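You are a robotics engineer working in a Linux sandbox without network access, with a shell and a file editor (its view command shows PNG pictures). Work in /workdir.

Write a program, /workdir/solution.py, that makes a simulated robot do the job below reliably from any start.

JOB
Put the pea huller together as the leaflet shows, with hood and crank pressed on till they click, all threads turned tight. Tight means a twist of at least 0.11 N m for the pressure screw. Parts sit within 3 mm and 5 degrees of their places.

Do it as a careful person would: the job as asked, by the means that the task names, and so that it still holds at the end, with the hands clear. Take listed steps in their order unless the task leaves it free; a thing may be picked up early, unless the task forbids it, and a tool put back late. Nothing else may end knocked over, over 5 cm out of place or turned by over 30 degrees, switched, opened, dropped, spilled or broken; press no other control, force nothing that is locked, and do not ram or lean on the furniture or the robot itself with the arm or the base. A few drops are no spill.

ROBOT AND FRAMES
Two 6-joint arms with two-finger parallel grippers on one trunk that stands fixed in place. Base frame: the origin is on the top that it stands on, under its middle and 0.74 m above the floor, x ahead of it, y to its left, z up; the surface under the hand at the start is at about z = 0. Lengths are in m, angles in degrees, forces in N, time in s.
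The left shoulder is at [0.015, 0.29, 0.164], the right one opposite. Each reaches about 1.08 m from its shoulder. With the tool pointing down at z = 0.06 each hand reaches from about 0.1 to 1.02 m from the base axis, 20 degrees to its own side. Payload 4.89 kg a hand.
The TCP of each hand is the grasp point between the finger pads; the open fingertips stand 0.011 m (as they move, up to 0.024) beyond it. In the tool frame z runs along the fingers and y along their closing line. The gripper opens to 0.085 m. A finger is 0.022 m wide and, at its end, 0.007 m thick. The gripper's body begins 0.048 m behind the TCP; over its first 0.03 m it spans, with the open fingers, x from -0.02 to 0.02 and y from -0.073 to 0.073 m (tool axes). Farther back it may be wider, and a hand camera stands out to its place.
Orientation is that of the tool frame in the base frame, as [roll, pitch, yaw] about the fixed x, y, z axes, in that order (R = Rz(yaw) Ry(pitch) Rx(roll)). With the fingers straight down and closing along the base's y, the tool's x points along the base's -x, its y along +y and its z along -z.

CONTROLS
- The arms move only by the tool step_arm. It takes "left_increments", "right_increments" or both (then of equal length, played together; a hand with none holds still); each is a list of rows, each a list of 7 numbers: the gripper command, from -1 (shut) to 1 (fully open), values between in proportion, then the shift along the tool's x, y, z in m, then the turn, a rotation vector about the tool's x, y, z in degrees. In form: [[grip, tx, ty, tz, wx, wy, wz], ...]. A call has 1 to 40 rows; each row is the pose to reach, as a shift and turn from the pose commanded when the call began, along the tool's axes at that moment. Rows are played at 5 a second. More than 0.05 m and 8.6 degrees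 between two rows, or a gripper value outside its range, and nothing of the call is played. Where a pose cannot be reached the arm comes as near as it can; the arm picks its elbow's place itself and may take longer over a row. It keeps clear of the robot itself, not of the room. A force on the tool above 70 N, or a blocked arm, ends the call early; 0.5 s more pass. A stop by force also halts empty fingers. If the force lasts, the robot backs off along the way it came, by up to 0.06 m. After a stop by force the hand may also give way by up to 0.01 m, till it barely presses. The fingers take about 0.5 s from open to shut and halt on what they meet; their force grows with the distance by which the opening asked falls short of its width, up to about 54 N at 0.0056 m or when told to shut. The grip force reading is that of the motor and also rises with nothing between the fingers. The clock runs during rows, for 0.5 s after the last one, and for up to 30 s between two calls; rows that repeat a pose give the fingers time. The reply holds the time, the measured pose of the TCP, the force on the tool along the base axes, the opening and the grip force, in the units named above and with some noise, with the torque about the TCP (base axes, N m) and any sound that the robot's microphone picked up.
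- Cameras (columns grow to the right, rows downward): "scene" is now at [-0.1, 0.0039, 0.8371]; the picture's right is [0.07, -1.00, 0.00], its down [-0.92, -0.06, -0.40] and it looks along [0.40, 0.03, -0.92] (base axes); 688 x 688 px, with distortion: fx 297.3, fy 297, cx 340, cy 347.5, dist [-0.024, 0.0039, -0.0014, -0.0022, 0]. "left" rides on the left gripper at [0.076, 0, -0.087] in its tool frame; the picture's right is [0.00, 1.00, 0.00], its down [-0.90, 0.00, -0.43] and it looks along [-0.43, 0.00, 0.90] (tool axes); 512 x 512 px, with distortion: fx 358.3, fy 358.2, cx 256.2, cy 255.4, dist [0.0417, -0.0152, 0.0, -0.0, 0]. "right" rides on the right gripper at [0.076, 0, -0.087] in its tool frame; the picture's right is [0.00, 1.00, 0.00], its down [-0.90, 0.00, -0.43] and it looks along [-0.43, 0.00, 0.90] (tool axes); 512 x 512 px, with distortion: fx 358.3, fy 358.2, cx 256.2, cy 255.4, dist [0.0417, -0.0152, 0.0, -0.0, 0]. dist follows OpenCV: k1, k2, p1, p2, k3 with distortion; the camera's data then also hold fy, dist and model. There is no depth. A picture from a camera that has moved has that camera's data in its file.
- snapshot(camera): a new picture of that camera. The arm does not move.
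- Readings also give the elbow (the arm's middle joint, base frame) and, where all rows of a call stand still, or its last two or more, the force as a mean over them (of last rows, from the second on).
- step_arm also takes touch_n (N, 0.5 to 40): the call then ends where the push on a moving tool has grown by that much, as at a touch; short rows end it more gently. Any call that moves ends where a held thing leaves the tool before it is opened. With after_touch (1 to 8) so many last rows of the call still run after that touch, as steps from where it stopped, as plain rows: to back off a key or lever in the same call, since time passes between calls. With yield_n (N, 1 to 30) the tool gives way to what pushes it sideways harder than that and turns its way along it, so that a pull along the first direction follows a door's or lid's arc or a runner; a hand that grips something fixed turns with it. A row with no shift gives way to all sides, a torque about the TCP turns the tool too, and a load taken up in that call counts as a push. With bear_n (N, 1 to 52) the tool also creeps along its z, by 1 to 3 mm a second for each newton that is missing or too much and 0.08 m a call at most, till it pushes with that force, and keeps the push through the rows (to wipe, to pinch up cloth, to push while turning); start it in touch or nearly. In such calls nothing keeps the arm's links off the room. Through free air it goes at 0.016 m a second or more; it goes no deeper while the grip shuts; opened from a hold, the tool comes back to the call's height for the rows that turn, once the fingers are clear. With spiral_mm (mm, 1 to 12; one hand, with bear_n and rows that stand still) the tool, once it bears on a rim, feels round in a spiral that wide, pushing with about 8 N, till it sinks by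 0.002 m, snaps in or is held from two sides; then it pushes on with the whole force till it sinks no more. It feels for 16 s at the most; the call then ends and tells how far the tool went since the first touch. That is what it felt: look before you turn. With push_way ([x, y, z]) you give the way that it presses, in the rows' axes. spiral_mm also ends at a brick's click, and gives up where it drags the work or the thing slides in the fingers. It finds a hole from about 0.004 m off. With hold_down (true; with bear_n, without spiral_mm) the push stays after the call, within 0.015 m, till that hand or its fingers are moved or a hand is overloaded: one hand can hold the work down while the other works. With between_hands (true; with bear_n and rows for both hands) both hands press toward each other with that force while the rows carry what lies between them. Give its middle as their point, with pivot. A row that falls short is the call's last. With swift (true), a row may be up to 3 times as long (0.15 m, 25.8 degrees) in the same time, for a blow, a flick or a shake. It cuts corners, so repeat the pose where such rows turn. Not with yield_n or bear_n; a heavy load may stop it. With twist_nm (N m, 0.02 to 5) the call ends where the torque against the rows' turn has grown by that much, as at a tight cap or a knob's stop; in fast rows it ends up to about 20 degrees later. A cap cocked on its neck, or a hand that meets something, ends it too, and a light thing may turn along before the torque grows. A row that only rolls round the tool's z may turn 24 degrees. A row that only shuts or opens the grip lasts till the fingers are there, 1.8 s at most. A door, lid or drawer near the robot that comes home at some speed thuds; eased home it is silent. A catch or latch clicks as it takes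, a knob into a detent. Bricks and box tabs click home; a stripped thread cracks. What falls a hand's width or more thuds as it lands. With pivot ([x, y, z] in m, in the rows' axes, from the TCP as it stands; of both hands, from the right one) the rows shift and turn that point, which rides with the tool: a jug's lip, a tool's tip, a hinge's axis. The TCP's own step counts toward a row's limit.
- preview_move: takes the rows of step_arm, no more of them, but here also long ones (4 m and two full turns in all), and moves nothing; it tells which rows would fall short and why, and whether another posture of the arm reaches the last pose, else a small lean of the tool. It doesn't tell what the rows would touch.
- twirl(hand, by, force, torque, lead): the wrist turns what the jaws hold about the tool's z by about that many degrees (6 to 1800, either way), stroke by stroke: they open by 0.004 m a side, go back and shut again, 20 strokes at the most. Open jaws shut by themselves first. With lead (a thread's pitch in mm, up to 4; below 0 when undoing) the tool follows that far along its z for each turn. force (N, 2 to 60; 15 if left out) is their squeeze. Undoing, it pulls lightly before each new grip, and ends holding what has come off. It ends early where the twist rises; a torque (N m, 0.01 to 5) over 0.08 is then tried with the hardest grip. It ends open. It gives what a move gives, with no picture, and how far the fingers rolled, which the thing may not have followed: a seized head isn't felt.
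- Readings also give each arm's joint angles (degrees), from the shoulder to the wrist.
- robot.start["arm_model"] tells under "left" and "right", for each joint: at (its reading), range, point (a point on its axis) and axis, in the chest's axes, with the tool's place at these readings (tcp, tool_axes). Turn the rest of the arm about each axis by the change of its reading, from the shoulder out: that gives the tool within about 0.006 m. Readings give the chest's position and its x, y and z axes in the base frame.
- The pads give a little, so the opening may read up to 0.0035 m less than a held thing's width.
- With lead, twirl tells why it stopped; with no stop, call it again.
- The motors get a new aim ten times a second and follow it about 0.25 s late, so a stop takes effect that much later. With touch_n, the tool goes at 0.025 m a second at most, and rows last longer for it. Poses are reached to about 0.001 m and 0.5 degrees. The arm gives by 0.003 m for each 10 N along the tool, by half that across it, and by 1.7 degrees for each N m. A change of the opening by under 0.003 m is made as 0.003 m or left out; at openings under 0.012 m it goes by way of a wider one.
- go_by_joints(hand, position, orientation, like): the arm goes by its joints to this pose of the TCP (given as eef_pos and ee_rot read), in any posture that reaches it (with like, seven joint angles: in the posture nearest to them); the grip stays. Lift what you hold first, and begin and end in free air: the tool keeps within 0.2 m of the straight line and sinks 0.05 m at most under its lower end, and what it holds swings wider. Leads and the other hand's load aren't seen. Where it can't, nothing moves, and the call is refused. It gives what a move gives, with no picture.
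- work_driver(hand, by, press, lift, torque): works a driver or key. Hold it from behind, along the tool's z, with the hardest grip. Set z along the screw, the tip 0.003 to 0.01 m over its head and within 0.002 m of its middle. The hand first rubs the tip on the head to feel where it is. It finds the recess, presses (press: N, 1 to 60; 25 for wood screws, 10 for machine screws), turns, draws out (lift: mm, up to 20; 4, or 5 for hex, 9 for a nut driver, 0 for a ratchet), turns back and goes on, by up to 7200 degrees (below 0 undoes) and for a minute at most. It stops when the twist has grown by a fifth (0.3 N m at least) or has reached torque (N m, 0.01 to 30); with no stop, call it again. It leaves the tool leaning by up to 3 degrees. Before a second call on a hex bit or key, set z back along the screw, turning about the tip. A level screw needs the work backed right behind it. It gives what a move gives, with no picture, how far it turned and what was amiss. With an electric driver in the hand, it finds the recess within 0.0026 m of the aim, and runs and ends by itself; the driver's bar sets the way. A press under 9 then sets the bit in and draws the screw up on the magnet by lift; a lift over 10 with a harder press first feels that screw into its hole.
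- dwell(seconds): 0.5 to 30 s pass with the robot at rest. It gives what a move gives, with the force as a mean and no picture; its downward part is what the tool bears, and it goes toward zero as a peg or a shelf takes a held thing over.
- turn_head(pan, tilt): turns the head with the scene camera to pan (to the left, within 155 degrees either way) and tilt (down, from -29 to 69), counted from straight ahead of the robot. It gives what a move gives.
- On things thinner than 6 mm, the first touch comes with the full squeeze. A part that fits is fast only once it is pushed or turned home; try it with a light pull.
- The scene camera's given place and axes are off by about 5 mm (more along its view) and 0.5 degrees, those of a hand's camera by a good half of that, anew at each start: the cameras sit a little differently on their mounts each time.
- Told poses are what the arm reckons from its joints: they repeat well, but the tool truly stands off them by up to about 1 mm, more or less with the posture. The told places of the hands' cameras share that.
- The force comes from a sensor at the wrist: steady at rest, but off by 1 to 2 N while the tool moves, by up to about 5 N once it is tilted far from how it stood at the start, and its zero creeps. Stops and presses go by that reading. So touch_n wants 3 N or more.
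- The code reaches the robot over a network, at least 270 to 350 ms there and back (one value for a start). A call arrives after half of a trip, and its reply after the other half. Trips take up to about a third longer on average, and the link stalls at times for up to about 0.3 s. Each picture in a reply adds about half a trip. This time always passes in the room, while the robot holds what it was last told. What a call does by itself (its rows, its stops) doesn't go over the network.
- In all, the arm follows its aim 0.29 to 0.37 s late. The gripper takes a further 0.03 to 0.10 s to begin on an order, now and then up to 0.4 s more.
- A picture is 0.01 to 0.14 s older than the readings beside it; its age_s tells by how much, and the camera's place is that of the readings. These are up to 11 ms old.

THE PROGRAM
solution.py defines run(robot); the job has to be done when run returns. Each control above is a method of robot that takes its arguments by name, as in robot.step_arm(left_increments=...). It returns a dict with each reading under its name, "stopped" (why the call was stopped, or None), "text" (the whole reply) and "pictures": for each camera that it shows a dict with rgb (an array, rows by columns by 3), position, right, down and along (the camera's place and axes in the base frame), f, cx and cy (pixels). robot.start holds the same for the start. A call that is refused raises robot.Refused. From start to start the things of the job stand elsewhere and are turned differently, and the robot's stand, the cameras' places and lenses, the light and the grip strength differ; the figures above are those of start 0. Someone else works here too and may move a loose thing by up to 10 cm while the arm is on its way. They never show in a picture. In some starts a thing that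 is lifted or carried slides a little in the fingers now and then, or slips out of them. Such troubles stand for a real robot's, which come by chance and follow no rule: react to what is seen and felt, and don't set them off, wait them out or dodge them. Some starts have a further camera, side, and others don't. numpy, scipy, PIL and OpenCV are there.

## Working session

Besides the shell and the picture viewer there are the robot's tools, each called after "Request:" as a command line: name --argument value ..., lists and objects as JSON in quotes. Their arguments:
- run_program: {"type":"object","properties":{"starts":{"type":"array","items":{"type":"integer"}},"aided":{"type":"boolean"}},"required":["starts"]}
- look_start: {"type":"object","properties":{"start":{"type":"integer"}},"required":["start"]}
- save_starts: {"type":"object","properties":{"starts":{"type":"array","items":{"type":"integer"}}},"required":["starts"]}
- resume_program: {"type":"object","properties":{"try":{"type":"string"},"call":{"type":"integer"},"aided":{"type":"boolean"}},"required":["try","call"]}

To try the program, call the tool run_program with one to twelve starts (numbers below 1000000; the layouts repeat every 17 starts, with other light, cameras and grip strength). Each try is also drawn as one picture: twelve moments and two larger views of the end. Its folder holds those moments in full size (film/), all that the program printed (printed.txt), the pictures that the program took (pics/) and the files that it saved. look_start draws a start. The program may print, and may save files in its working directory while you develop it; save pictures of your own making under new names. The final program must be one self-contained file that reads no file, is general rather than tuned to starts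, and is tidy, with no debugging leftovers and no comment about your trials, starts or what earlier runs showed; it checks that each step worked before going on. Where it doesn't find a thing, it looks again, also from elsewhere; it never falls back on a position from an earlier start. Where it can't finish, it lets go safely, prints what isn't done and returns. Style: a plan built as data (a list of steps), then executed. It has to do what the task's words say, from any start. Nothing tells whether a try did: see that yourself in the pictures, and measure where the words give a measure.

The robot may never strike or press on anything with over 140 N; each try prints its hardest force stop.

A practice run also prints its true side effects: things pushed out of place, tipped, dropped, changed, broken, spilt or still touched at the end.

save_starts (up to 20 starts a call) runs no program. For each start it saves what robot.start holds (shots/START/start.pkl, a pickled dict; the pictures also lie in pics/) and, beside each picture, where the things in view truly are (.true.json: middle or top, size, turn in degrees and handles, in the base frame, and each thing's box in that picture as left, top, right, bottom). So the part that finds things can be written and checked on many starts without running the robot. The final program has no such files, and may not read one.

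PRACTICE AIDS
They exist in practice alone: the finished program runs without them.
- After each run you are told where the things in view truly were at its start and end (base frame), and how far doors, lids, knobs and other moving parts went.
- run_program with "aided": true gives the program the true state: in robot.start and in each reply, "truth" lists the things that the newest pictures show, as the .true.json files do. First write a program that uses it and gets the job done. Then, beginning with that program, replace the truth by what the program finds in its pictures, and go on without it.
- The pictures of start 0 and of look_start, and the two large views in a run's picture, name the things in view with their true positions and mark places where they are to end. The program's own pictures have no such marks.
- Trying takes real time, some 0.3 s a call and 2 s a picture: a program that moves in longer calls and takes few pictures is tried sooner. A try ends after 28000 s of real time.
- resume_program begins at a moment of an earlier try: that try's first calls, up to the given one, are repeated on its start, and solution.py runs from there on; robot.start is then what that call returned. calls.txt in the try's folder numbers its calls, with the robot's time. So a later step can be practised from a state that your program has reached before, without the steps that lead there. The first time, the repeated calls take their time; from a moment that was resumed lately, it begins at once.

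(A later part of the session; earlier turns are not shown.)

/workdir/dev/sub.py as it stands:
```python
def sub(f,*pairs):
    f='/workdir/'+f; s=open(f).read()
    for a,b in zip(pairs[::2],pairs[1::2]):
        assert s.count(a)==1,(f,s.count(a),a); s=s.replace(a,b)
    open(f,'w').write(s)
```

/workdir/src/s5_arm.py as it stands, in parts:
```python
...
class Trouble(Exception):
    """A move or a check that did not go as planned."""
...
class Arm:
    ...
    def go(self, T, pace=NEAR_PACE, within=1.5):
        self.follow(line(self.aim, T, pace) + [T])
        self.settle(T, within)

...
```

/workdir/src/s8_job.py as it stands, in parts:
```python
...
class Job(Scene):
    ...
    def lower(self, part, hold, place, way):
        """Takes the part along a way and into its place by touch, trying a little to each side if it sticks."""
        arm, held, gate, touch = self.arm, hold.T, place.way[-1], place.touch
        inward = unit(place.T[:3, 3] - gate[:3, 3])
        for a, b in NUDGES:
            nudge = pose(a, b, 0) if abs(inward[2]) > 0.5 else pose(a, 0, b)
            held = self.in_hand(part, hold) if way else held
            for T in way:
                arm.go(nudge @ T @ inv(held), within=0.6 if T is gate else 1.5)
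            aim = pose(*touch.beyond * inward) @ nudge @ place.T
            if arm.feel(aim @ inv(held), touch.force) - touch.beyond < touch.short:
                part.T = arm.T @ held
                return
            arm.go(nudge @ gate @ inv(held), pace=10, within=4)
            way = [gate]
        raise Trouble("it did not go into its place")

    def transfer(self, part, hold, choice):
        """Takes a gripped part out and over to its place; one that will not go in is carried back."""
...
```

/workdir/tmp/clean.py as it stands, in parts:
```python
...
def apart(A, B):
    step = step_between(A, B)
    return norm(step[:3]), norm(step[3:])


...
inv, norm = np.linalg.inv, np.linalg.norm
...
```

```bash
cd /workdir; sed -n 520,735p runs/030_start60/log.txt | grep -v -E "preview|  fit " | cut -c1-230
```

```text
  CHOICE left w 7.6 cost 3 spread 18 tilts [15. 15.] aside [20.  0.] to [ 147.5 -174.7   10.     0.     0.   180. ]
>> pick_crank real 1082 cpu 149
[378] 1507s l n15  [139.1  16.8 135. ] [-180.    15.1    5.3] F[-0.5 -0.3  1.1] w84.8/0
  VIEW v083_pick_crank
  BEST crank [74.1 31.8 10.1  0.   0.   4.9] a0.90 e125 c0.72 s0.13 d-0.08 | next [66.2 31.  10.1  0.   0.   5.6] a0.58 e66 c0.49 s0.08 d0.00
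[380] 1510s l n6  [121.9  15.5  71.6] [-179.8   15.1    4.8] F[-0.3 -0.2  0.8] w35.6/0
  VIEW v084_pick_crank
[382] 1512s l n2  [121.   16.   65.7] [-179.8   15.1    4.9] F[-0.3  0.1  1. ] w25.5/0
[383] 1515s l n8 {'touch_n': 8} [110.5  14.8  28.8] [-179.8   15.1    5.4] F[-0.2 -0.1  0.6] w25.5/0
[384] 1517s l n3  [110.5  14.9  28.9] [179.7  15.    5.2] F[ 0.1 -0.1  0.9] w8.1/49
  VIEW v085_pick_crank
[386] 1519s l n2 {'touch_n': 15} [122.7  14.4  36. ] [179.6  15.    4.7] F[-0.6  0.2  0. ] w8.1/49
[387] 1520s l n1 {'touch_n': 15} [131.1  14.8  35.7] [-179.8   14.7    5.3] F[-0.4  0.1  0.5] w8.1/49
[388] 1522s l n3 {'touch_n': 15} [130.2  15.1  53.9] [-180.    15.2    4.8] F[-0.3 -0.1  0.4] w8.1/49
[389] 1527s l n20  [122.8 -83.8 234.4] [179.8   0.6 106.1] F[-0.3  0.5  0.2] w8.1/49
[390] 1532s l n20  [ 112.8 -154.8  116.7] [ 179.8   15.1 -179.9] F[-1.   0.2 -0.2] w8.1/49
[391] 1534s l n4  [ 113.1 -154.8   63.2] [ 179.8   15.1 -179.9] F[-0.8  0.3  0. ] w8.1/49
>> lower_crank real 1107 cpu 150
>> in_hand_crank real 1107 cpu 150
  VIEW v086_in_hand_crank
  SLIDE in_hand_crank 0.0 0.44
[393] 1536s l n2  [ 112.8 -154.    53.9] [ 179.8   15.1 -179.9] F[-0.9  0.4  0.2] w8.1/49
[394] 1537s l n2  [ 112.1 -155.4   53.7] [ 180.    14.6 -179.9] F[-0.8  0.7  0. ] w8.1/49
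[395] 1538s l n2  [ 113.3 -155.1   53.9] [ 180.    14.7 -179.9] F[-1.   0.2 -0.1] w8.1/49
[396] 1542s l n10 {'touch_n': 5} [ 112.8 -154.8   28.9] [ 179.9   15.1 -179.9] F[-1.2  0.2  1.2] w8.1/48 stopped in row 10 (left hand): TOUCH
[397] 1543s l n2 {'touch_n': 5} [ 112.8 -154.8   28.9] [-179.8   15.1  179.8] F[-0.4  0.4  0.7] w8.1/49 stopped in row 2 (left hand): TOUCH
[398] 1545s l n3  [ 112.8 -154.8   28.9] [-179.8   15.1  179.8] F[-0.8  0.5  0.5] w18.8/0
[399] 1547s l n5  [ 100.6 -154.7   72.3] [-179.8   15.1  179.8] F[-0.5  0.4  0.3] w18.8/0
>> choose_crank real 1118 cpu 150
[400] 1552s l n20  [379.8 165.2 340.5] [-179.9    4.  -149.8] F[-0.3  0.3  0.5] w18.8/0
[401] 1557s l n20  [273.7 888.3 365. ] [-179.8    1.   -83.2] F[-0.4  0.2  0.7] w18.8/0
[402] 1561s l n16  [-269.2  778.   382.5] [179.9   0.  -40.2] F[-0.4  0.5  0.6] w18.8/0
  CHOICE right w 20 cost 0.0 spread 18 tilts [0. 0.] aside [0 0] to [239.3  79.   80.   -0.    0.    0.1]
>> pick_crank real 1128 cpu 150
[405] 1567s r n20  [ 380.4 -656.8  312. ] [-179.6    0.   142. ] F[0.  0.4 0. ] w85.1/0
[406] 1572s r n20  [  91.3 -124.6  219.8] [179.9   0.4 -90. ] F[0.4 0.4 0.4] w85.1/0
[407] 1574s r n6  [  93.3 -124.6  138. ] [180.   -0.1 -90. ] F[ 0.7 -0.1  0. ] w85.1/0
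  VIEW v087_pick_crank
  BEST crank [ 147.  -174.6   10.    -0.     0.   179.8] a0.95 e160 c0.91 s0.25 d-0.08 | next [ 155.8 -169.2   10.    -0.     0.  -171.9] a0.37 e51 c0.55 s0.15 d0.00
[409] 1578s r n6  [  92.6 -124.5   73.5] [180.   0. -90.] F[ 0.6  0.  -0.2] w48.4/0
  VIEW v088_pick_crank
[411] 1580s r n2  [  92.6 -124.3   66.4] [180.   0. -90.] F[0.4 0.6 0.3] w38.4/0
[412] 1582s r n8 {'touch_n': 8} [  93.  -124.4   28.4] [180.   -0.1 -90. ] F[0.1 0.7 0.5] w38.4/0
[413] 1584s r n3  [  93.  -124.4   28.4] [180.   0. -90.] F[-0.2  0.  -0.5] w19.9/49
  VIEW v089_pick_crank
[415] 1587s r n4 {'touch_n': 15} [  91.6 -124.8   53.1] [-179.9    0.   -90.5] F[-0.1  0.5 -0.6] w19.6/49
[416] 1592s r n20  [194.1 -37.8 235. ] [179.9   0.4 165.9] F[-0.5  0.1 -0.5] w19.6/49
[417] 1597s r n20  [294.5   3.8 121.5] [179.8  -0.1  90.4] F[ 0.3  0.6 -0.7] w19.6/49
[418] 1598s r n1  [294.1   3.6 108.5] [179.8  -0.1  89.9] F[ 0.2 -0.2  0.2] w19.6/48
>> lower_crank real 1154 cpu 151
>> in_hand_crank real 1154 cpu 151
  VIEW v090_in_hand_crank
  SLIDE in_hand_crank 13.25 0.25
  SLID crank 13.2
[420] 1600s r n2  [294.2   3.5 111.7] [-179.7    0.1   89.9] F[ 0.2  0.2 -0.3] w19.6/49
[421] 1602s r n10 {'touch_n': 6} [294.   10.7 111.4] [-179.7    0.    89.9] F[-0.3  0.9  0.3] w19.6/49 stopped in row 5 (right hand): TOUCH
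[422] 1604s r n8 {'touch_n': 6} [294.6  12.1 112. ] [-179.6    0.2   90.2] F[-0.2  0.   0. ] w19.6/48 stopped in row 3 (right hand): TOUCH
[423] 1605s r n7 {'touch_n': 6} [294.8  12.4 111.6] [-180.     0.3   90.5] F[ 0.9  1.3 -0.7] w19.6/49 stopped in row 3 (right hand): TOUCH
[424] 1607s r n2  [294.2   2.7 111.5] [179.7  -0.4  89.9] F[ 0.3  1.  -0.7] w19.6/49
>> in_hand_crank real 1163 cpu 151
  VIEW v091_in_hand_crank
  SLIDE in_hand_crank 11.75 0.4
  SLID crank 11.8
[426] 1609s r n2  [296.    3.4 110.1] [179.7  -0.4  89.9] F[ 0.   0.5 -0.6] w19.6/49
[427] 1610s r n2  [296.1   3.5 110. ] [-179.8   -0.2   89.9] F[ 0.2  0.3 -0.6] w19.6/49
[428] 1612s r n10 {'touch_n': 6} [295.2  11.7 109.9] [-179.8   -0.2   90. ] F[-0.4 -0.9 -0.9] w19.6/49 stopped in row 5 (right hand): TOUCH
[429] 1614s r n7 {'touch_n': 6} [295.4  12.1 110. ] [-179.7    0.3   90.1] F[ 0.1 -0.8 -0.2] w19.6/48 stopped in row 3 (right hand): TOUCH
[430] 1615s r n2  [296.2   3.7 109.7] [179.9  -0.3  89.7] F[-0.2  1.   0. ] w19.6/48
>> in_hand_crank real 1171 cpu 151
  VIEW v092_in_hand_crank
  SLIDE in_hand_crank 11.25 0.35
  SLID crank 11.2
[432] 1617s r n2  [292.6   3.6 109.6] [179.9  -0.3  89.7] F[-0.1  0.2  0.4] w19.6/49
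[433] 1618s r n2  [292.6   3.6 109.6] [179.9  -0.3  89.7] F[-0.1  0.3  0.1] w19.6/49
[434] 1620s r n2  [293.2   2.6 109.3] [179.9  -0.3  90.2] F[ 0.5  0.3 -0.3] w19.6/48
[435] 1622s r n10 {'touch_n': 6} [293.6  12.4 110. ] [179.9  -0.3  90.3] F[-0.2  0.1 -1. ] w19.6/49 stopped in row 6 (right hand): TOUCH
[436] 1623s r n7 {'touch_n': 6} [293.6  12.6 110.1] [-180.     0.1   90.2] F[ 0.  -0.8 -0.4] w19.6/49 stopped in row 3 (right hand): TOUCH
[437] 1624s r n2  [292.6   3.  109.5] [179.9   0.   90.1] F[ 0.1  0.4 -0.3] w19.6/49
>> in_hand_crank real 1180 cpu 151
  VIEW v093_in_hand_crank
  SLIDE in_hand_crank 10.25 0.31
  SLID crank 10.2
[439] 1627s r n2  [293.7   3.5 109.2] [179.9   0.   90.1] F[ 0.3  1.2 -1.1] w19.6/49
[440] 1628s r n2  [294.6   2.8 109.8] [179.9   0.   90.1] F[ 0.   0.7 -0.6] w19.6/49
[441] 1630s r n10 {'touch_n': 6} [294.4  12.4 109.4] [180.    0.3  90.2] F[ 0.7  0.8 -0.5] w19.6/48 stopped in row 6 (right hand): TOUCH
[442] 1632s r n7 {'touch_n': 6} [294.8  12.6 109.2] [-179.9   -0.2   90. ] F[ 0.3 -1.  -0.4] w19.6/49 stopped in row 3 (right hand): TOUCH
[443] 1633s r n2  [294.1   2.6 110.2] [-179.9   -0.1   90. ] F[0.6 0.7 0.4] w0.0/36 stopped in row 2 (right hand): the held thing left the tool
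The crank: it slipped out of the fingers. Looking again.
>> back_off real 1187 cpu 152
[444] 1635s r n3  [294.1   2.7 110.1] [-179.9   -0.1   90. ] F[0.4 0.6 0.4] w10.9/0
[445] 1636s r n4  [294.1   2.7 140.1] [-179.9   -0.1   90. ] F[ 0.6  1.  -0.6] w10.9/0
[446] 1638s r n3  [293.9   2.4 230.4] [-179.9   -0.1   90. ] F[ 0.   0.7 -0.1] w10.9/0
>> seek_crank real 1190 cpu 152
[448] 1644s r n20  [228.  -64.1 236. ] [-180.    12.2 -141.1] F[-0.3 -0.5 -0.3] w85.1/0
[449] 1646s r n2  [224.1 -66.6 236.7] [-179.9   14.9 -135. ] F[-0.7 -1.1 -0.7] w85.1/0
  VIEW v094_seek_crank
[452] 1652s r n20  [290.4  93.7 237.5] [180.   12.9  96.7] F[ 1.6  1.3 -1.3] w85.1/0
[453] 1653s r n2  [294.5 101.  236.8] [179.9  14.9  89.9] F[ 1.5  2.  -1. ] w85.1/0
  VIEW v095_seek_crank
  BEST crank [232.5  15.7  17.8  -1.    8.3  66. ] aloft a0.89 e169 c0.89 s0.40 d0.15 | next [232.5  14.8  10.1  -0.   -0.   66.2] a0.83 e157 c0.81 s0.37 d0.00
[456] 1664s r n20  [282.6  26.1 231.6] [ 179.8    3.1 -142.7] F[-0.2  0.8 -0.4] w85.1/0
[457] 1668s r n15  [275.1  -3.6 133. ] [-179.9   15.   -90. ] F[ 0.1 -0.9  1.1] w85.1/0
  VIEW v096_seek_crank
[460] 1674s r n20  [306.2  26.2 187.8] [-179.8   15.    -0.2] F[0.5 0.5 0.4] w85.1/0
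[461] 1676s r n4  [305.3  26.2 133.5] [-179.8   15.    -0.2] F[0.3 0.5 0.8] w85.1/0
  VIEW v097_seek_crank
[464] 1682s r n20  [222.4  30.8 231.9] [-179.9    1.2 -113.6] F[0.4 0.4 0.4] w85.1/0
[465] 1685s r n11  [176.   26.8 232.1] [-179.9   14.9 -179.9] F[ 0.2  0.4 -0.9] w85.1/0
  VIEW v098_seek_crank
  BEST crank [232.5  15.7  17.5  -0.5   7.6  66. ] aloft a0.93 e411 c0.88 s0.78 d0.15 | next [230.8  17.8  10.1  -0.   -0.   64.2] a0.64 e275 c0.80 s0.69 d0.00
>> review real 1226 cpu 162
>> choose_crank real 1226 cpu 162
  CHOICE right w 20 cost 4.0 spread 18 tilts [16.4 15. ] aside [0 0] to [ 454.7 -232.5   10.     0.     0.   -90. ]
>> pick_crank real 1231 cpu 163
[469] 1698s r n20  [302.9  49.6 230.5] [176.7   7.4 -51.4] F[-0.2 -0.2  0.2] w85.1/0
[470] 1701s r n11  [330.6  50.4 137.5] [172.1  14.4 -25.9] F[1.5 1.2 1.6] w85.1/0
  VIEW v099_pick_crank
[472] 1704s r n6  [313.   48.8  75.7] [172.1  14.3 -25.9] F[1.1 0.6 0.6] w48.4/0
  VIEW v100_pick_crank
[474] 1707s r n2  [311.1  48.4  68.4] [172.5  14.7 -25.8] F[0.6 1.  0.3] w38.4/0
[475] 1709s r n8 {'touch_n': 8} [300.7  48.3  32. ] [172.1  14.3 -26.4] F[1.2 1.3 0.6] w38.4/0
[476] 1711s r n3  [300.6  48.4  32.2] [172.1  14.3 -26.4] F[1.4 1.  1.4] w19.9/49
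  VIEW v101_pick_crank
[478] 1714s r n4 {'touch_n': 15} [300.5  48.1  57.7] [172.6  14.6 -25.8] F[ 0.4  1.  -1. ] w19.9/49
[479] 1719s r n20  [ 379.1 -192.5  236.8] [-180.     1.7 -126.4] F[0.3 0.8 0.1] w19.9/49
[480] 1724s r n20  [ 405.5 -287.8   80.1] [-180.    15.2  179.9] F[ 0.1  0.5 -0.5] w19.9/49
[481] 1725s r n1  [ 406.1 -287.4   67. ] [-180.    15.1  179.9] F[-0.3  0.3 -0.4] w19.9/49
>> lower_crank real 1254 cpu 164
>> in_hand_crank real 1254 cpu 164
  VIEW v102_in_hand_crank
  SLIDE in_hand_crank 0.0 0.7
[483] 1727s r n2  [ 405.5 -287.5   57. ] [-180.    15.1  179.9] F[-0.8  0.  -0.2] w19.9/48
[484] 1730s r n10 {'touch_n': 5} [ 405.9 -287.    32.3] [-180.    15.2  179.9] F[-0.2 -0.3  0.4] w19.9/48 stopped in row 10 (right hand): TOUCH
[485] 1732s r n2 {'touch_n': 5} [ 405.7 -287.1   32.2] [-180.    15.2  180. ] F[-1.1 -0.4 -0.4] w19.9/48 stopped in row 2 (right hand): TOUCH
[486] 1734s r n3  [ 405.8 -287.1   32.2] [180.   15.3 180. ] F[-1.1 -0.3 -0.3] w31.6/0
[487] 1736s r n5  [ 393.6 -287.1   75.8] [-180.    15.2  180. ] F[-1.   0.7 -1. ] w31.6/0
>> choose_crank real 1262 cpu 164
  CHOICE right w 20 cost 0.0 spread 18 tilts [0. 0.] aside [0 0] to [239.3  79.   80.   -0.    0.    0.1]
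>> pick_crank real 1263 cpu 165
[490] 1738s r n4  [ 394.9 -287.9  230.8] [180.   15.3 180. ] F[ 0.4  0.2 -1.1] w31.6/0
[491] 1742s r n11  [ 404.5 -287.   137.1] [-180.    -0.2  180. ] F[0.1 1.5 0.5] w85.1/0
  VIEW v103_pick_crank
  BEST crank [ 454.6 -231.5   10.     0.     0.   -89.9] a0.93 e139 c0.93 s0.27 d-0.08 | next [ 460.5 -231.4   10.    -0.    -0.   -89.8] a0.47 e66 c0.65 s0.19 d0.00
[493] 1745s r n6  [ 404.2 -286.5   72.9] [-180.    -0.2  180. ] F[0.2 0.5 0.2] w48.4/0
  VIEW v104_pick_crank
[495] 1747s r n2  [ 404.1 -286.5   66. ] [-180.    -0.2 -179.5] F[-0.2  0.5 -0.6] w38.4/0
[496] 1749s r n2  [ 405.2 -286.3   65.7] [-180.    -0.2 -179.5] F[-0.1 -0.2 -0.1] w38.4/0
[497] 1751s r n8 {'touch_n': 8} [ 404.5 -286.3   28. ] [-180.    -0.2  180. ] F[0.9 0.7 0.8] w38.4/0
[498] 1753s r n3  [ 404.5 -286.3   28.1] [-180.    -0.2  180. ] F[0.7 0.2 1.3] w19.9/49
  VIEW v105_pick_crank
[500] 1756s r n4 {'touch_n': 15} [ 404.6 -286.3   52.9] [-180.    -0.2  180. ] F[-0.1  0.3 -0.5] w19.9/49
[501] 1761s r n20  [293.2   2.4 209.7] [-179.8    0.   -89.8] F[-0.4  0.8  0.2] w19.9/49
[502] 1764s r n8  [293.8   2.2 107.5] [-179.9   -0.1  -89.8] F[-0.2  1.  -0.5] w19.9/49
>> lower_crank real 1283 cpu 165
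>> in_hand_crank real 1283 cpu 165
  VIEW v106_in_hand_crank
  SLIDE in_hand_crank 0.0 0.6
[504] 1766s r n2  [293.6   2.3  98.3] [-179.9   -0.1  -89.8] F[-0.2  0.8  0.1] w19.9/49
[505] 1767s r n2  [294.6   2.6  98.1] [-179.9   -0.1  -89.8] F[-0.9  0.7 -0.3] w19.9/49
[506] 1770s r n10 {'touch_n': 6} [294.8  27.1  97.9] [-179.9   -0.1  -89.8] F[ 0.8 -0.2 -1. ] w19.9/49 stopped in row 10 (right hand): TOUCH
[507] 1772s r n2 {'touch_n': 6} [294.7  27.1  98.2] [-179.9   -0.1  -89.8] F[ 0.1 -0.8 -0.3] w19.9/49 stopped in row 2 (right hand): TOUCH
[508] 1774s r n6 {'bear_n': 16} [295.3  28.7  97.9] [-179.9   -0.7  -89.4] F[  3.4 -15.5   0.4] w19.9/48
[509] 1776s r n6 {'bear_n': 24} [295.8  30.4  97.9] [-179.9   -1.3  -89.2] F[  4.6 -24.4   2.6] w19.9/49 heard: snap
[510] 1779s r n6 {'bear_n': 2} [294.7  29.   97.7] [-179.7   -0.7  -90.1] F[ 1.4 -1.8 -2.2] w19.9/49
[511] 1780s r n3  [294.6  29.8  97.5] [179.6  -0.3 -90.1] F[ 0.5  0.2 -0.2] w31.1/0
[512] 1782s r n5  [294.4  30.3 142.7] [179.6  -0.3 -90.1] F[0.2 0.3 0. ] w31.1/0
```

```bash
cd /workdir; ls runs/030_start60/*.pkl | tail -40; cat dev/show.py; grep -n "def imprint" -A48 src/s4_finding.py src/s3_vision.py | cut -d- -f3- | head -70
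```

```text
runs/030_start60/v071_pick_screw.pkl
runs/030_start60/v072_pick_screw.pkl
runs/030_start60/v073_pick_screw.pkl
runs/030_start60/v074_in_hand_screw.pkl
runs/030_start60/v075_in_place_screw.pkl
runs/030_start60/v076_in_place_screw.pkl
runs/030_start60/v077_pick_screw.pkl
runs/030_start60/v078_pick_screw.pkl
runs/030_start60/v079_pick_screw.pkl
runs/030_start60/v080_in_hand_screw.pkl
runs/030_start60/v081_in_place_screw.pkl
runs/030_start60/v082_in_place_screw.pkl
runs/030_start60/v083_pick_crank.pkl
runs/030_start60/v084_pick_crank.pkl
runs/030_start60/v085_pick_crank.pkl
runs/030_start60/v086_in_hand_crank.pkl
runs/030_start60/v087_pick_crank.pkl
runs/030_start60/v088_pick_crank.pkl
runs/030_start60/v089_pick_crank.pkl
runs/030_start60/v090_in_hand_crank.pkl
runs/030_start60/v091_in_hand_crank.pkl
runs/030_start60/v092_in_hand_crank.pkl
runs/030_start60/v093_in_hand_crank.pkl
runs/030_start60/v094_seek_crank.pkl
runs/030_start60/v095_seek_crank.pkl
runs/030_start60/v096_seek_crank.pkl
runs/030_start60/v097_seek_crank.pkl
runs/030_start60/v098_seek_crank.pkl
runs/030_start60/v099_pick_crank.pkl
runs/030_start60/v100_pick_crank.pkl
runs/030_start60/v101_pick_crank.pkl
runs/030_start60/v102_in_hand_crank.pkl
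runs/030_start60/v103_pick_crank.pkl
runs/030_start60/v104_pick_crank.pkl
runs/030_start60/v105_pick_crank.pkl
runs/030_start60/v106_in_hand_crank.pkl
runs/030_start60/v107_in_place_crank.pkl
runs/030_start60/v108_in_place_crank.pkl
runs/030_start60/v109_review.pkl
runs/030_start60/v110_review.pkl
from kit import *
import argparse
def load(f, arms={}):
    d=pickle.load(open(f,'rb')); a=FakeArm(d['opening'],d['side']); a.T=d['hand']; a.mount=d['mount']; a.table_hue=d['hue']
    pic=dict(d['pic']); pic['rgb']=cv2.imdecode(d['png'],1)
    v=View(pic,a); v.d=d; v.name=os.path.basename(f)[:-4]; v.file=f; v.truth=d['truth']; return v
if __name__=='__main__':
    a=argparse.ArgumentParser(); a.add_argument('files',nargs='+'); a.add_argument('-c',type=int,default=4); a.add_argument('-s',type=float,default=0.9); a.add_argument('-g',type=float,default=1.2); a.add_argument('-n',action='store_true'); a=a.parse_args()
    ims=[]
    for f in a.files:
        v=load(f); ims.append(draw(v,[] if a.n else [(SHAPES[k],T) for k,T,_ in v.d['things']],a.s,gain=a.g,flip=True,text=f.split('/')[-2][:14]+' '+v.name))
    sheet(ims,cols=min(a.c,len(ims)))
src/s3_vision.py:130:def imprint(shape, held, view):
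    """For each edge point of a held shape: the picture's contrast as it moves through the DEPTHS along the fingers."""
    edge = apply(held, shape.points[shape.outline(apply(inv(held), view.arm.mount[:3, 3]))])
    points = apply(view.hand, edge[:, None] + DEPTHS[:, None] * UP)
    tone = sample(view.tone, view.project(points))
    seen = view.shows(points[:, ::16].reshape(-1, 3)).reshape(len(edge), -1).all(1)
    return np.minimum(norm(tone[:, 2:] - tone[:, :-2], axis=2) / tone[:, 1:-1, 0], 0.08) * seen[:, None]


def slide(before, after):
    """How far along the fingers two imprints lie apart, and how alike they then are."""
    width = np.sum(DEPTHS < -DEPTHS[0])
    windows = [before[:, :width]] + [after[:, k:k + width] for k in range(after.shape[1] - width + 1)]
    windows = unit(np.array([(window - window.mean(1, keepdims=True)).ravel() for window in windows]))
    likeness = windows[1:] @ windows[0]
    return DEPTHS[np.argmax(likeness)] - DEPTHS[0], likeness.max()


def calibrate(arm, T, views):
    """Finds the frame's pose and the camera's place on the hand together."""
    slack, total = np.array([20, 20, 0, 0, 0, 20, 3, 3, 4, 0.5, 0.5, 0.5]), np.zeros(12)
    tones = [view.tone for view in views]
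    for reach in 8, 6, 4, 3, 2, 2, 1.5:
        edges = [find_edges(SHAPES["frame"], T, view, tone, reach, ()) for view, tone in zip(views, tones)]
        J = np.vstack([np.c_[levers(T, e), -levers(view.T, e)] for view, e in zip(views, edges)])
        step = solve(J, edges, reach, slack, total)
        T, arm.mount, total = T @ twist(step[:6]), arm.mount @ twist(step[6:]), total + step
    return T, agreement(edges)
```

```bash
cd /workdir/dev; python3 show.py ../runs/030_start60/v089*.pkl ../runs/030_start60/v09[0-3]*.pkl ../runs/030_start60/v10[56]*.pkl -n -c 4 -s 0.9
```

```text
(no output)
```

View /workdir/tmp/a.jpg

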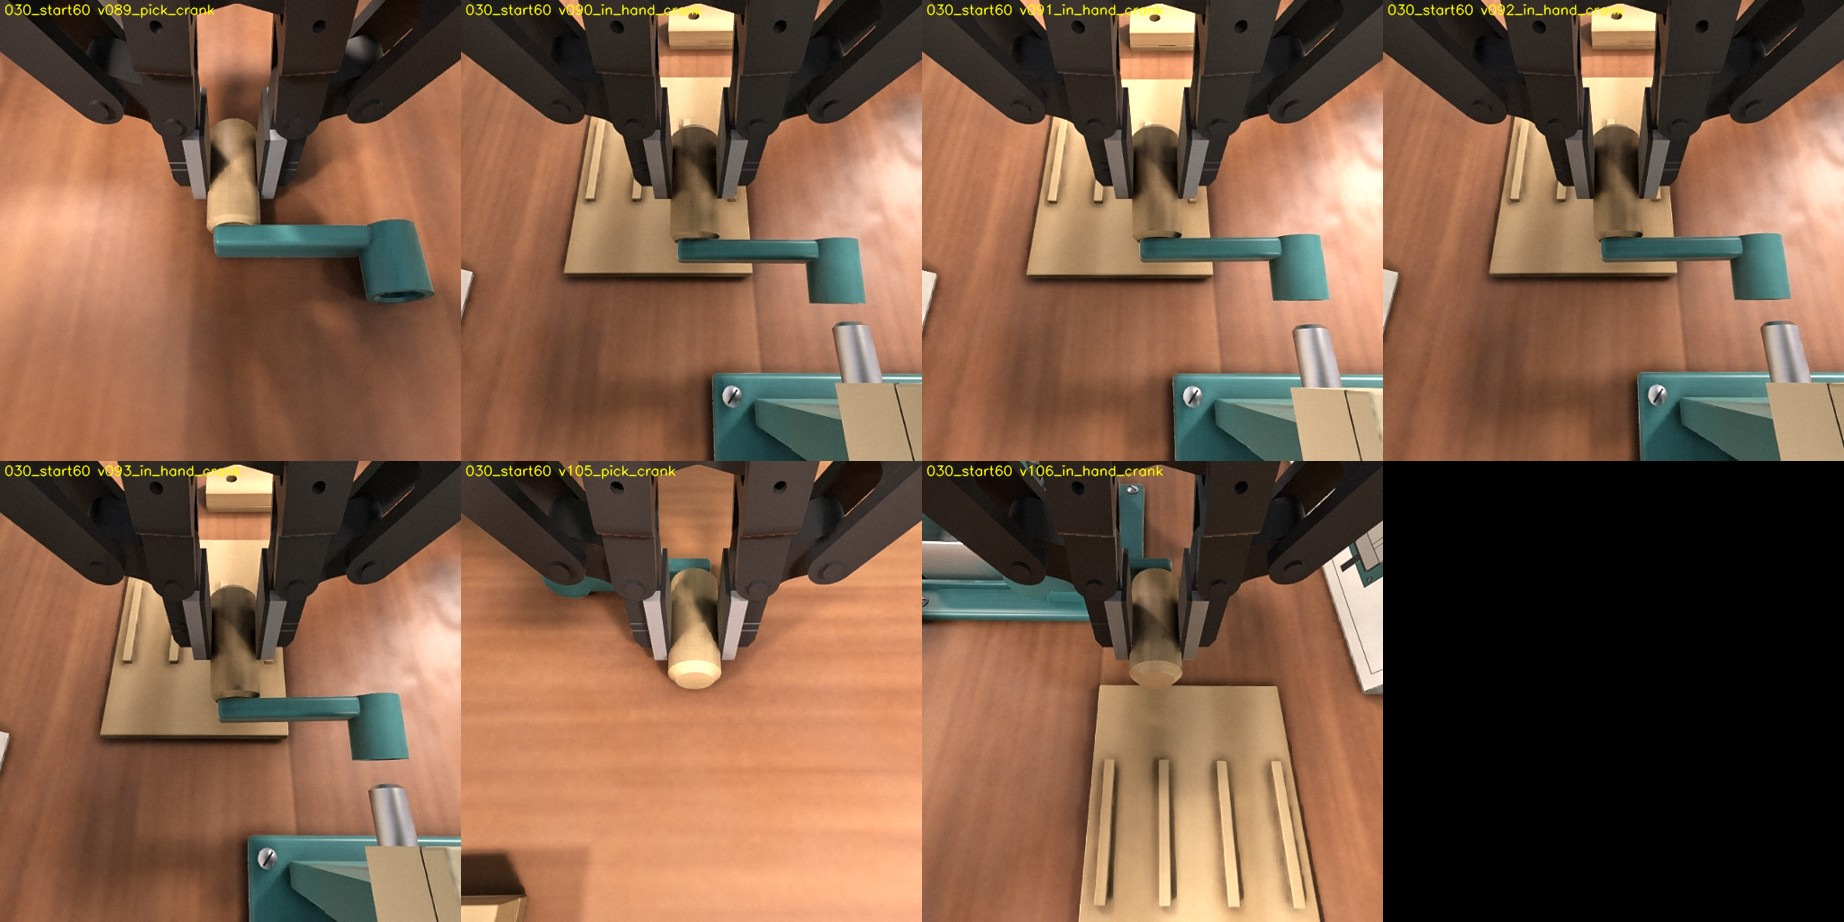

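```bash
cd /workdir/dev; python3 - <<'E'
from sub import sub
sub('src/s8_job.py', """            arm.go(nudge @ gate @ inv(held), pace=10, within=4)
            way = [gate]
""", """            arm.go(nudge @ gate @ inv(held), pace=10, within=4)
            if apart(held, hold.T)[0] > 6:
                raise Trouble("it has slid too far in the fingers")
            way = [gate]
""")
E
cd ..; ./build.sh dev/hook.py; rm -rf tmp/src_031; cp -r src tmp/src_031; df -h . | tail -1
```

```text
built
/dev/vda        252G  8.1G   74G  10% /
```

Request:
run_program --starts '[67,68,69,70,71,72,73,74,75,76,77,78]'

```text
start 67: the program ran to its end; ended at 1022 s after 430 calls; force stops 0; side effects: none; picture: runs/031_start67/film.png
truly, at the start (base frame, m): pea pan middle [0.238, 0.056, 0.018], turned -87.0 degrees; white drive roller middle [0.284, -0.327, 0.023], turned 72.0 degrees; black rubber roller middle [0.348, -0.318, 0.023], turned 13.0 degrees; bearing block middle [0.398, -0.102, 0.015], turned -37.0 degrees; bearing block middle [0.474, -0.314, 0.015], turned 123.0 degrees; feed chute middle [0.105, 0.261, 0.019], turned -56.0 degrees; huller hood middle [0.331, 0.315, 0.013], turned 99.0 degrees; pressure screw middle [0.417, -0.191, 0.014], turned -168.0 degrees; huller crank middle [0.102, -0.198, 0.01], turned 1.0 degrees; huller leaflet middle [0.596, -0.033, 0.133], turned -90.0 degrees; screw holder middle [0.315, -0.465, 0.009], turned 0.0 degrees
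truly, at the end (base frame, m): pea pan middle [0.202, -0.1, 0.026], turned -90.0 degrees; white drive roller middle [0.291, -0.111, 0.08], turned -180.0 degrees; black rubber roller middle [0.29, -0.1, 0.11], turned 0.0 degrees; bearing block middle [0.29, -0.043, 0.131], turned 90.0 degrees; feed chute middle [0.235, -0.1, 0.086], turned -90.0 degrees; huller hood middle [0.29, -0.1, 0.141], turned 90.0 degrees; pressure screw middle [0.29, -0.157, 0.161], turned -152.0 degrees; pressure screw middle [0.29, -0.043, 0.161], turned -58.0 degrees; huller crank middle [0.29, -0.207, 0.052], turned 179.0 degrees
  NOT SITTING pan

start 68: the program ran to its end; ended at 1056 s after 435 calls; force stops 0; side effects: none; picture: runs/031_start68/film.png
truly, at the start (base frame, m): pea pan middle [0.246, 0.161, 0.018], turned -86.0 degrees; white drive roller middle [0.3, -0.249, 0.023], turned 70.0 degrees; black rubber roller middle [0.364, -0.242, 0.023], turned 11.0 degrees; bearing block middle [0.213, -0.363, 0.015], turned 111.0 degrees; bearing block middle [0.428, -0.282, 0.015], turned -21.0 degrees; feed chute middle [0.262, 0.349, 0.019], turned 98.0 degrees; huller hood middle [0.391, 0.343, 0.013], turned 86.0 degrees; pressure screw middle [0.441, -0.356, 0.014], turned 170.0 degrees; huller crank middle [0.159, -0.176, 0.01], turned 15.0 degrees; huller leaflet middle [0.56, 0.096, 0.133], turned -89.0 degrees; screw holder middle [0.315, -0.365, 0.009], turned 0.0 degrees; roller rest middle [0.332, -0.24, 0.007], turned -94.0 degrees
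truly, at the end (base frame, m): pea pan middle [0.203, 0.0, 0.026], turned -90.0 degrees; white drive roller middle [0.29, -0.011, 0.08], turned -180.0 degrees; black rubber roller middle [0.29, 0.001, 0.11], turned 0.0 degrees; feed chute middle [0.235, 0.0, 0.086], turned -90.0 degrees; huller hood middle [0.29, 0.0, 0.141], turned -90.0 degrees; pressure screw middle [0.29, 0.057, 0.161], turned 26.0 degrees; pressure screw middle [0.29, -0.057, 0.161], turned -146.0 degrees; huller crank middle [0.29, -0.107, 0.052], turned 179.0 degrees

start 69: the program ran to its end; ended at 1053 s after 437 calls; force stops 0; side effects: none; picture: runs/031_start69/film.png
truly, at the start (base frame, m): pea pan middle [0.33, 0.078, 0.018], turned -16.0 degrees; white drive roller middle [0.288, -0.322, 0.023], turned 74.0 degrees; black rubber roller middle [0.352, -0.31, 0.023], turned 15.0 degrees; bearing block middle [0.393, -0.084, 0.015], turned 57.0 degrees; bearing block middle [0.402, -0.594, 0.015], turned 31.0 degrees; feed chute middle [0.141, 0.117, 0.019], turned -23.0 degrees; huller hood middle [0.444, 0.263, 0.013], turned 2.0 degrees; pressure screw middle [0.436, -0.292, 0.014], turned -29.0 degrees; pressure screw middle [0.351, -0.576, 0.014], turned 169.0 degrees; huller crank middle [0.08, -0.186, 0.01], turned 34.0 degrees; huller leaflet middle [0.609, -0.069, 0.133], turned -102.0 degrees; screw holder middle [0.315, -0.465, 0.009], turned 0.0 degrees
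truly, at the end (base frame, m): pea pan middle [0.202, -0.1, 0.026], turned -90.0 degrees; white drive roller middle [0.291, -0.111, 0.08], turned -180.0 degrees; black rubber roller middle [0.29, -0.099, 0.11], turned 0.0 degrees; feed chute middle [0.235, -0.1, 0.086], turned -90.0 degrees; huller hood middle [0.29, -0.1, 0.141], turned -90.0 degrees; pressure screw middle [0.29, -0.157, 0.161], turned 16.0 degrees; pressure screw middle [0.29, -0.043, 0.161], turned -84.0 degrees; huller crank middle [0.29, -0.207, 0.052], turned 180.0 degrees
  SLID block 2.8
  NOT SITTING pan

start 70: the program ran to its end; ended at 986 s after 427 calls; force stops 0; side effects: none; picture: runs/031_start70/film.png
truly, at the start (base frame, m): pea pan middle [0.358, 0.135, 0.018], turned 160.0 degrees; white drive roller middle [0.305, -0.269, 0.023], turned 64.0 degrees; black rubber roller middle [0.371, -0.268, 0.023], turned 5.0 degrees; bearing block middle [0.406, -0.078, 0.015], turned -5.0 degrees; bearing block middle [0.471, -0.335, 0.015], turned -57.0 degrees; feed chute middle [0.199, 0.158, 0.019], turned -154.0 degrees; huller hood middle [0.351, 0.272, 0.013], turned 177.0 degrees; pressure screw middle [0.186, -0.144, 0.014], turned 174.0 degrees; pressure screw middle [0.392, -0.496, 0.014], turned 142.0 degrees; huller crank middle [0.114, -0.22, 0.01], turned 5.0 degrees; huller leaflet middle [0.604, -0.053, 0.133], turned -80.0 degrees
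truly, at the end (base frame, m): pea pan middle [0.203, -0.05, 0.026], turned -90.0 degrees; white drive roller middle [0.29, -0.061, 0.08], turned 180.0 degrees; black rubber roller middle [0.29, -0.049, 0.11], turned 0.0 degrees; bearing block middle [0.29, -0.106, 0.131], turned 90.0 degrees; bearing block middle [0.29, 0.007, 0.131], turned -90.0 degrees; feed chute middle [0.235, -0.05, 0.086], turned -90.0 degrees; huller hood middle [0.29, -0.05, 0.141], turned -90.0 degrees; pressure screw middle [0.29, -0.107, 0.161], turned 114.0 degrees; pressure screw middle [0.29, 0.007, 0.161], turned -118.0 degrees; huller crank middle [0.29, -0.157, 0.052], turned 179.0 degrees

start 71: the program ran to its end; ended at 1144 s after 473 calls; force stops 0; side effects: none; picture: runs/031_start71/film.png
truly, at the start (base frame, m): pea pan middle [0.125, 0.176, 0.018], turned 167.0 degrees; white drive roller middle [0.288, -0.24, 0.023], turned 68.0 degrees; black rubber roller middle [0.353, -0.234, 0.023], turned 9.0 degrees; bearing block middle [0.116, -0.077, 0.015], turned 162.0 degrees; bearing block middle [0.221, -0.26, 0.015], turned -19.0 degrees; feed chute middle [0.274, 0.214, 0.019], turned -4.0 degrees; huller hood middle [0.434, 0.352, 0.013], turned 38.0 degrees; pressure screw middle [0.46, -0.175, 0.014], turned 159.0 degrees; pressure screw middle [0.343, -0.428, 0.014], turned 7.0 degrees; huller crank middle [0.144, -0.164, 0.01], turned -9.0 degrees; huller leaflet middle [0.617, 0.003, 0.133], turned -96.0 degrees; screw holder middle [0.315, -0.365, 0.009], turned 0.0 degrees; roller rest middle [0.321, -0.231, 0.007], turned -96.0 degrees
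truly, at the end (base frame, m): pea pan middle [0.203, 0.001, 0.026], turned -90.0 degrees; white drive roller middle [0.29, -0.011, 0.08], turned 180.0 degrees; black rubber roller middle [0.29, 0.001, 0.11], turned 0.0 degrees; feed chute middle [0.235, 0.0, 0.086], turned -90.0 degrees; huller hood middle [0.29, 0.0, 0.141], turned -90.0 degrees; pressure screw middle [0.29, -0.057, 0.161], turned 163.0 degrees; pressure screw middle [0.29, 0.057, 0.161], turned 100.0 degrees; huller crank middle [0.29, -0.107, 0.052], turned 175.0 degrees
  SLID block 2.2
The crank: it has turned in the fingers

start 72: the program ran to its end; ended at 1043 s after 454 calls; force stops 0; side effects: none; picture: runs/031_start72/film.png
truly, at the start (base frame, m): pea pan middle [0.26, 0.168, 0.018], turned -25.0 degrees; white drive roller middle [0.302, -0.198, 0.023], turned 77.0 degrees; black rubber roller middle [0.365, -0.183, 0.023], turned 18.0 degrees; bearing block middle [0.465, -0.271, 0.015], turned -55.0 degrees; bearing block middle [0.212, -0.423, 0.015], turned 64.0 degrees; feed chute middle [0.037, 0.272, 0.019], turned -18.0 degrees; huller hood middle [0.353, 0.382, 0.013], turned 99.0 degrees; pressure screw middle [0.459, -0.386, 0.014], turned -66.0 degrees; pressure screw middle [0.118, -0.188, 0.014], turned -159.0 degrees; huller crank middle [0.203, -0.17, 0.01], turned -18.0 degrees; huller leaflet middle [0.592, 0.021, 0.133], turned -88.0 degrees; roller rest middle [0.333, -0.185, 0.007], turned -87.0 degrees; screw holder middle [0.315, -0.365, 0.009], turned 0.0 degrees
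truly, at the end (base frame, m): pea pan middle [0.204, 0.0, 0.026], turned -90.0 degrees; white drive roller middle [0.29, -0.011, 0.08], turned 180.0 degrees; feed chute middle [0.235, 0.0, 0.086], turned -90.0 degrees; huller hood middle [0.29, 0.0, 0.141], turned -90.0 degrees; pressure screw middle [0.29, 0.057, 0.161], turned -8.0 degrees; pressure screw middle [0.29, -0.057, 0.161], turned -125.0 degrees; huller crank middle [0.29, -0.107, 0.052], turned 179.0 degrees
The block: it does not lie where it was seen
  SLID crank 2.8

start 73: the program ran to its end; ended at 1538 s after 656 calls; force stops 0; side effects: none; picture: runs/031_start73/film.png
truly, at the start (base frame, m): pea pan middle [0.286, 0.11, 0.018], turned 28.0 degrees; white drive roller middle [0.3, -0.348, 0.023], turned 71.0 degrees; black rubber roller middle [0.364, -0.34, 0.023], turned 12.0 degrees; bearing block middle [0.466, -0.29, 0.015], turned -3.0 degrees; bearing block middle [0.231, -0.367, 0.015], turned 135.0 degrees; feed chute middle [0.089, 0.168, 0.019], turned -75.0 degrees; huller hood middle [0.354, 0.242, 0.013], turned 5.0 degrees; pressure screw middle [0.352, -0.217, 0.014], turned 25.0 degrees; pressure screw middle [0.083, -0.066, 0.014], turned 60.0 degrees; huller crank middle [0.216, -0.254, 0.01], turned 0.0 degrees; huller leaflet middle [0.577, 0.006, 0.133], turned -86.0 degrees; roller rest middle [0.333, -0.338, 0.007], turned -93.0 degrees; screw holder middle [0.315, -0.465, 0.009], turned 0.0 degrees
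truly, at the end (base frame, m): pea pan middle [0.203, -0.1, 0.026], turned -90.0 degrees; white drive roller middle [0.29, -0.111, 0.08], turned -180.0 degrees; feed chute middle [0.235, -0.1, 0.086], turned -90.0 degrees; huller hood middle [0.29, -0.1, 0.141], turned 90.0 degrees; pressure screw middle [0.29, -0.157, 0.161], turned 50.0 degrees; pressure screw middle [0.29, -0.043, 0.161], turned 37.0 degrees; huller crank middle [0.29, -0.207, 0.052], turned 180.0 degrees
The pan: it slipped out of the fingers
The pan: it slipped out of the fingers
The pan: it does not lie where it was seen
  SLID block 2.0
  SLID block 2.8
The chute: it slipped out of the fingers
The chute: it slipped out of the fingers
The hood: it slipped out of the fingers
  SLID screw 1.2

start 74: the program ran to its end; ended at 1023 s after 438 calls; force stops 0; side effects: none; picture: runs/031_start74/film.png
truly, at the start (base frame, m): pea pan middle [0.122, 0.089, 0.018], turned 163.0 degrees; white drive roller middle [0.298, -0.33, 0.023], turned 62.0 degrees; black rubber roller middle [0.363, -0.331, 0.023], turned 3.0 degrees; bearing block middle [0.387, -0.162, 0.015], turned -173.0 degrees; bearing block middle [0.119, -0.283, 0.015], turned 137.0 degrees; feed chute middle [0.107, 0.271, 0.019], turned 79.0 degrees; huller hood middle [0.369, 0.225, 0.013], turned 65.0 degrees; pressure screw middle [0.44, -0.346, 0.014], turned -33.0 degrees; pressure screw middle [0.368, -0.563, 0.014], turned -137.0 degrees; huller crank middle [0.194, -0.251, 0.01], turned 2.0 degrees; huller leaflet middle [0.587, -0.129, 0.133], turned -88.0 degrees; screw holder middle [0.315, -0.465, 0.009], turned 0.0 degrees; roller rest middle [0.332, -0.324, 0.007], turned -102.0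 degrees
truly, at the end (base frame, m): pea pan middle [0.202, -0.101, 0.026], turned -90.0 degrees; white drive roller middle [0.291, -0.111, 0.08], turned -180.0 degrees; black rubber roller middle [0.29, -0.099, 0.11], turned 0.0 degrees; bearing block middle [0.29, -0.043, 0.131], turned -90.0 degrees; feed chute middle [0.235, -0.1, 0.086], turned -90.0 degrees; huller hood middle [0.29, -0.1, 0.141], turned 90.0 degrees; pressure screw middle [0.29, -0.157, 0.161], turned 17.0 degrees; pressure screw middle [0.29, -0.043, 0.161], turned -38.0 degrees; huller crank middle [0.29, -0.207, 0.052], turned 179.0 degrees
  NOT SITTING pan

start 75: the program ran to its end; ended at 991 s after 435 calls; force stops 0; side effects: none; picture: runs/031_start75/film.png
truly, at the start (base frame, m): pea pan middle [0.391, 0.165, 0.018], turned 20.0 degrees; white drive roller middle [0.301, -0.237, 0.023], turned 77.0 degrees; black rubber roller middle [0.364, -0.222, 0.023], turned 18.0 degrees; bearing block middle [0.354, -0.104, 0.015], turned 55.0 degrees; bearing block middle [0.113, -0.062, 0.015], turned -2.0 degrees; feed chute middle [0.167, 0.296, 0.019], turned -76.0 degrees; huller hood middle [0.355, 0.372, 0.013], turned -85.0 degrees; pressure screw middle [0.433, -0.445, 0.014], turned 131.0 degrees; huller crank middle [0.169, -0.14, 0.01], turned 10.0 degrees; huller leaflet middle [0.603, 0.097, 0.133], turned -92.0 degrees; roller rest middle [0.332, -0.224, 0.007], turned -87.0 degrees; screw holder middle [0.315, -0.365, 0.009], turned 0.0 degrees
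truly, at the end (base frame, m): pea pan middle [0.202, 0.0, 0.026], turned -90.0 degrees; white drive roller middle [0.29, -0.011, 0.08], turned 180.0 degrees; bearing block middle [0.29, 0.057, 0.131], turned -90.0 degrees; feed chute middle [0.235, 0.0, 0.086], turned -90.0 degrees; huller hood middle [0.29, 0.0, 0.141], turned 90.0 degrees; pressure screw middle [0.29, 0.057, 0.161], turned -154.0 degrees; pressure screw middle [0.29, -0.057, 0.161], turned 65.0 degrees; huller crank middle [0.29, -0.107, 0.052], turned 179.0 degrees

start 76: the program ran to its end; ended at 987 s after 429 calls; force stops 0; side effects: none; picture: runs/031_start76/film.png
truly, at the start (base frame, m): pea pan middle [0.324, 0.196, 0.018], turned 73.0 degrees; white drive roller middle [0.283, -0.243, 0.023], turned 76.0 degrees; black rubber roller middle [0.347, -0.229, 0.023], turned 18.0 degrees; bearing block middle [0.373, -0.107, 0.015], turned 49.0 degrees; bearing block middle [0.43, -0.319, 0.015], turned 166.0 degrees; feed chute middle [0.096, 0.163, 0.019], turned 67.0 degrees; huller hood middle [0.372, 0.349, 0.013], turned -127.0 degrees; pressure screw middle [0.078, -0.148, 0.014], turned -131.0 degrees; pressure screw middle [0.191, -0.279, 0.014], turned 117.0 degrees; huller crank middle [0.171, -0.127, 0.01], turned -6.0 degrees; huller leaflet middle [0.592, -0.042, 0.133], turned -97.0 degrees; screw holder middle [0.315, -0.365, 0.009], turned 0.0 degrees; roller rest middle [0.315, -0.23, 0.007], turned -88.0 degrees
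truly, at the end (base frame, m): pea pan middle [0.202, 0.0, 0.026], turned -90.0 degrees; white drive roller middle [0.29, -0.011, 0.08], turned -180.0 degrees; feed chute middle [0.235, 0.0, 0.086], turned -90.0 degrees; huller hood middle [0.29, 0.0, 0.141], turned 90.0 degrees; pressure screw middle [0.29, -0.057, 0.161], turned -108.0 degrees; pressure screw middle [0.29, 0.057, 0.161], turned 163.0 degrees; huller crank middle [0.29, -0.107, 0.053], turned 180.0 degrees
  NOT SITTING pan

start 77: the program ran to its end; ended at 1267 s after 522 calls; force stops 0; side effects: none; picture: runs/031_start77/film.png
truly, at the start (base frame, m): pea pan middle [0.296, 0.325, 0.018], turned 93.0 degrees; white drive roller middle [0.284, -0.077, 0.023], turned 74.0 degrees; black rubber roller middle [0.348, -0.066, 0.023], turned 15.0 degrees; bearing block middle [0.143, -0.087, 0.015], turned 26.0 degrees; bearing block middle [0.203, -0.088, 0.015], turned 134.0 degrees; feed chute middle [0.185, 0.523, 0.019], turned 14.0 degrees; huller hood middle [0.331, 0.471, 0.013], turned -80.0 degrees; pressure screw middle [0.381, -0.241, 0.014], turned -169.0 degrees; pressure screw middle [0.053, -0.252, 0.014], turned -164.0 degrees; huller crank middle [0.105, -0.002, 0.01], turned 5.0 degrees; huller leaflet middle [0.522, 0.229, 0.133], turned -89.0 degrees; roller rest middle [0.316, -0.066, 0.007], turned -90.0 degrees
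truly, at the end (base frame, m): pea pan middle [0.153, 0.15, 0.026], turned -90.0 degrees; white drive roller middle [0.24, 0.139, 0.08], turned -180.0 degrees; feed chute middle [0.185, 0.15, 0.086], turned -90.0 degrees; huller hood middle [0.24, 0.15, 0.141], turned 90.0 degrees; pressure screw middle [0.24, 0.093, 0.161], turned -164.0 degrees; pressure screw middle [0.24, 0.207, 0.161], turned -118.0 degrees; huller crank middle [0.24, 0.042, 0.052], turned 176.0 degrees
  SLID chute 6.0
  SLID hood 4.5
  SLID hood 11.5
The hood: it has slid too far in the fingers

start 78: the program ran to its end; ended at 1236 s after 520 calls; force stops 0; side effects: none; picture: runs/031_start78/film.png
truly, at the start (base frame, m): pea pan middle [0.248, 0.205, 0.018], turned -106.0 degrees; white drive roller middle [0.283, -0.17, 0.023], turned 76.0 degrees; black rubber roller middle [0.347, -0.156, 0.023], turned 17.0 degrees; bearing block middle [0.416, -0.275, 0.015], turned 16.0 degrees; bearing block middle [0.034, -0.129, 0.015], turned -147.0 degrees; feed chute middle [0.058, 0.217, 0.019], turned -55.0 degrees; huller hood middle [0.335, 0.339, 0.013], turned 15.0 degrees; pressure screw middle [0.156, -0.296, 0.014], turned -104.0 degrees; pressure screw middle [0.373, -0.021, 0.014], turned -3.0 degrees; huller crank middle [0.119, -0.116, 0.01], turned 35.0 degrees; huller leaflet middle [0.603, 0.051, 0.133], turned -83.0 degrees; roller rest middle [0.315, -0.157, 0.007], turned -88.0 degrees
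truly, at the end (base frame, m): pea pan middle [0.203, 0.05, 0.026], turned -90.0 degrees; white drive roller middle [0.29, 0.039, 0.08], turned -180.0 degrees; feed chute middle [0.235, 0.05, 0.086], turned -90.0 degrees; huller hood middle [0.29, 0.05, 0.141], turned -90.0 degrees; pressure screw middle [0.29, 0.107, 0.161], turned -42.0 degrees; pressure screw middle [0.29, -0.007, 0.161], turned -66.0 degrees; huller crank middle [0.289, -0.057, 0.053], turned 180.0 degrees
The block: it slipped out of the fingers
The block: it slipped out of the fingers
  SLID hood 6.3
  SLID screw 2.8
```

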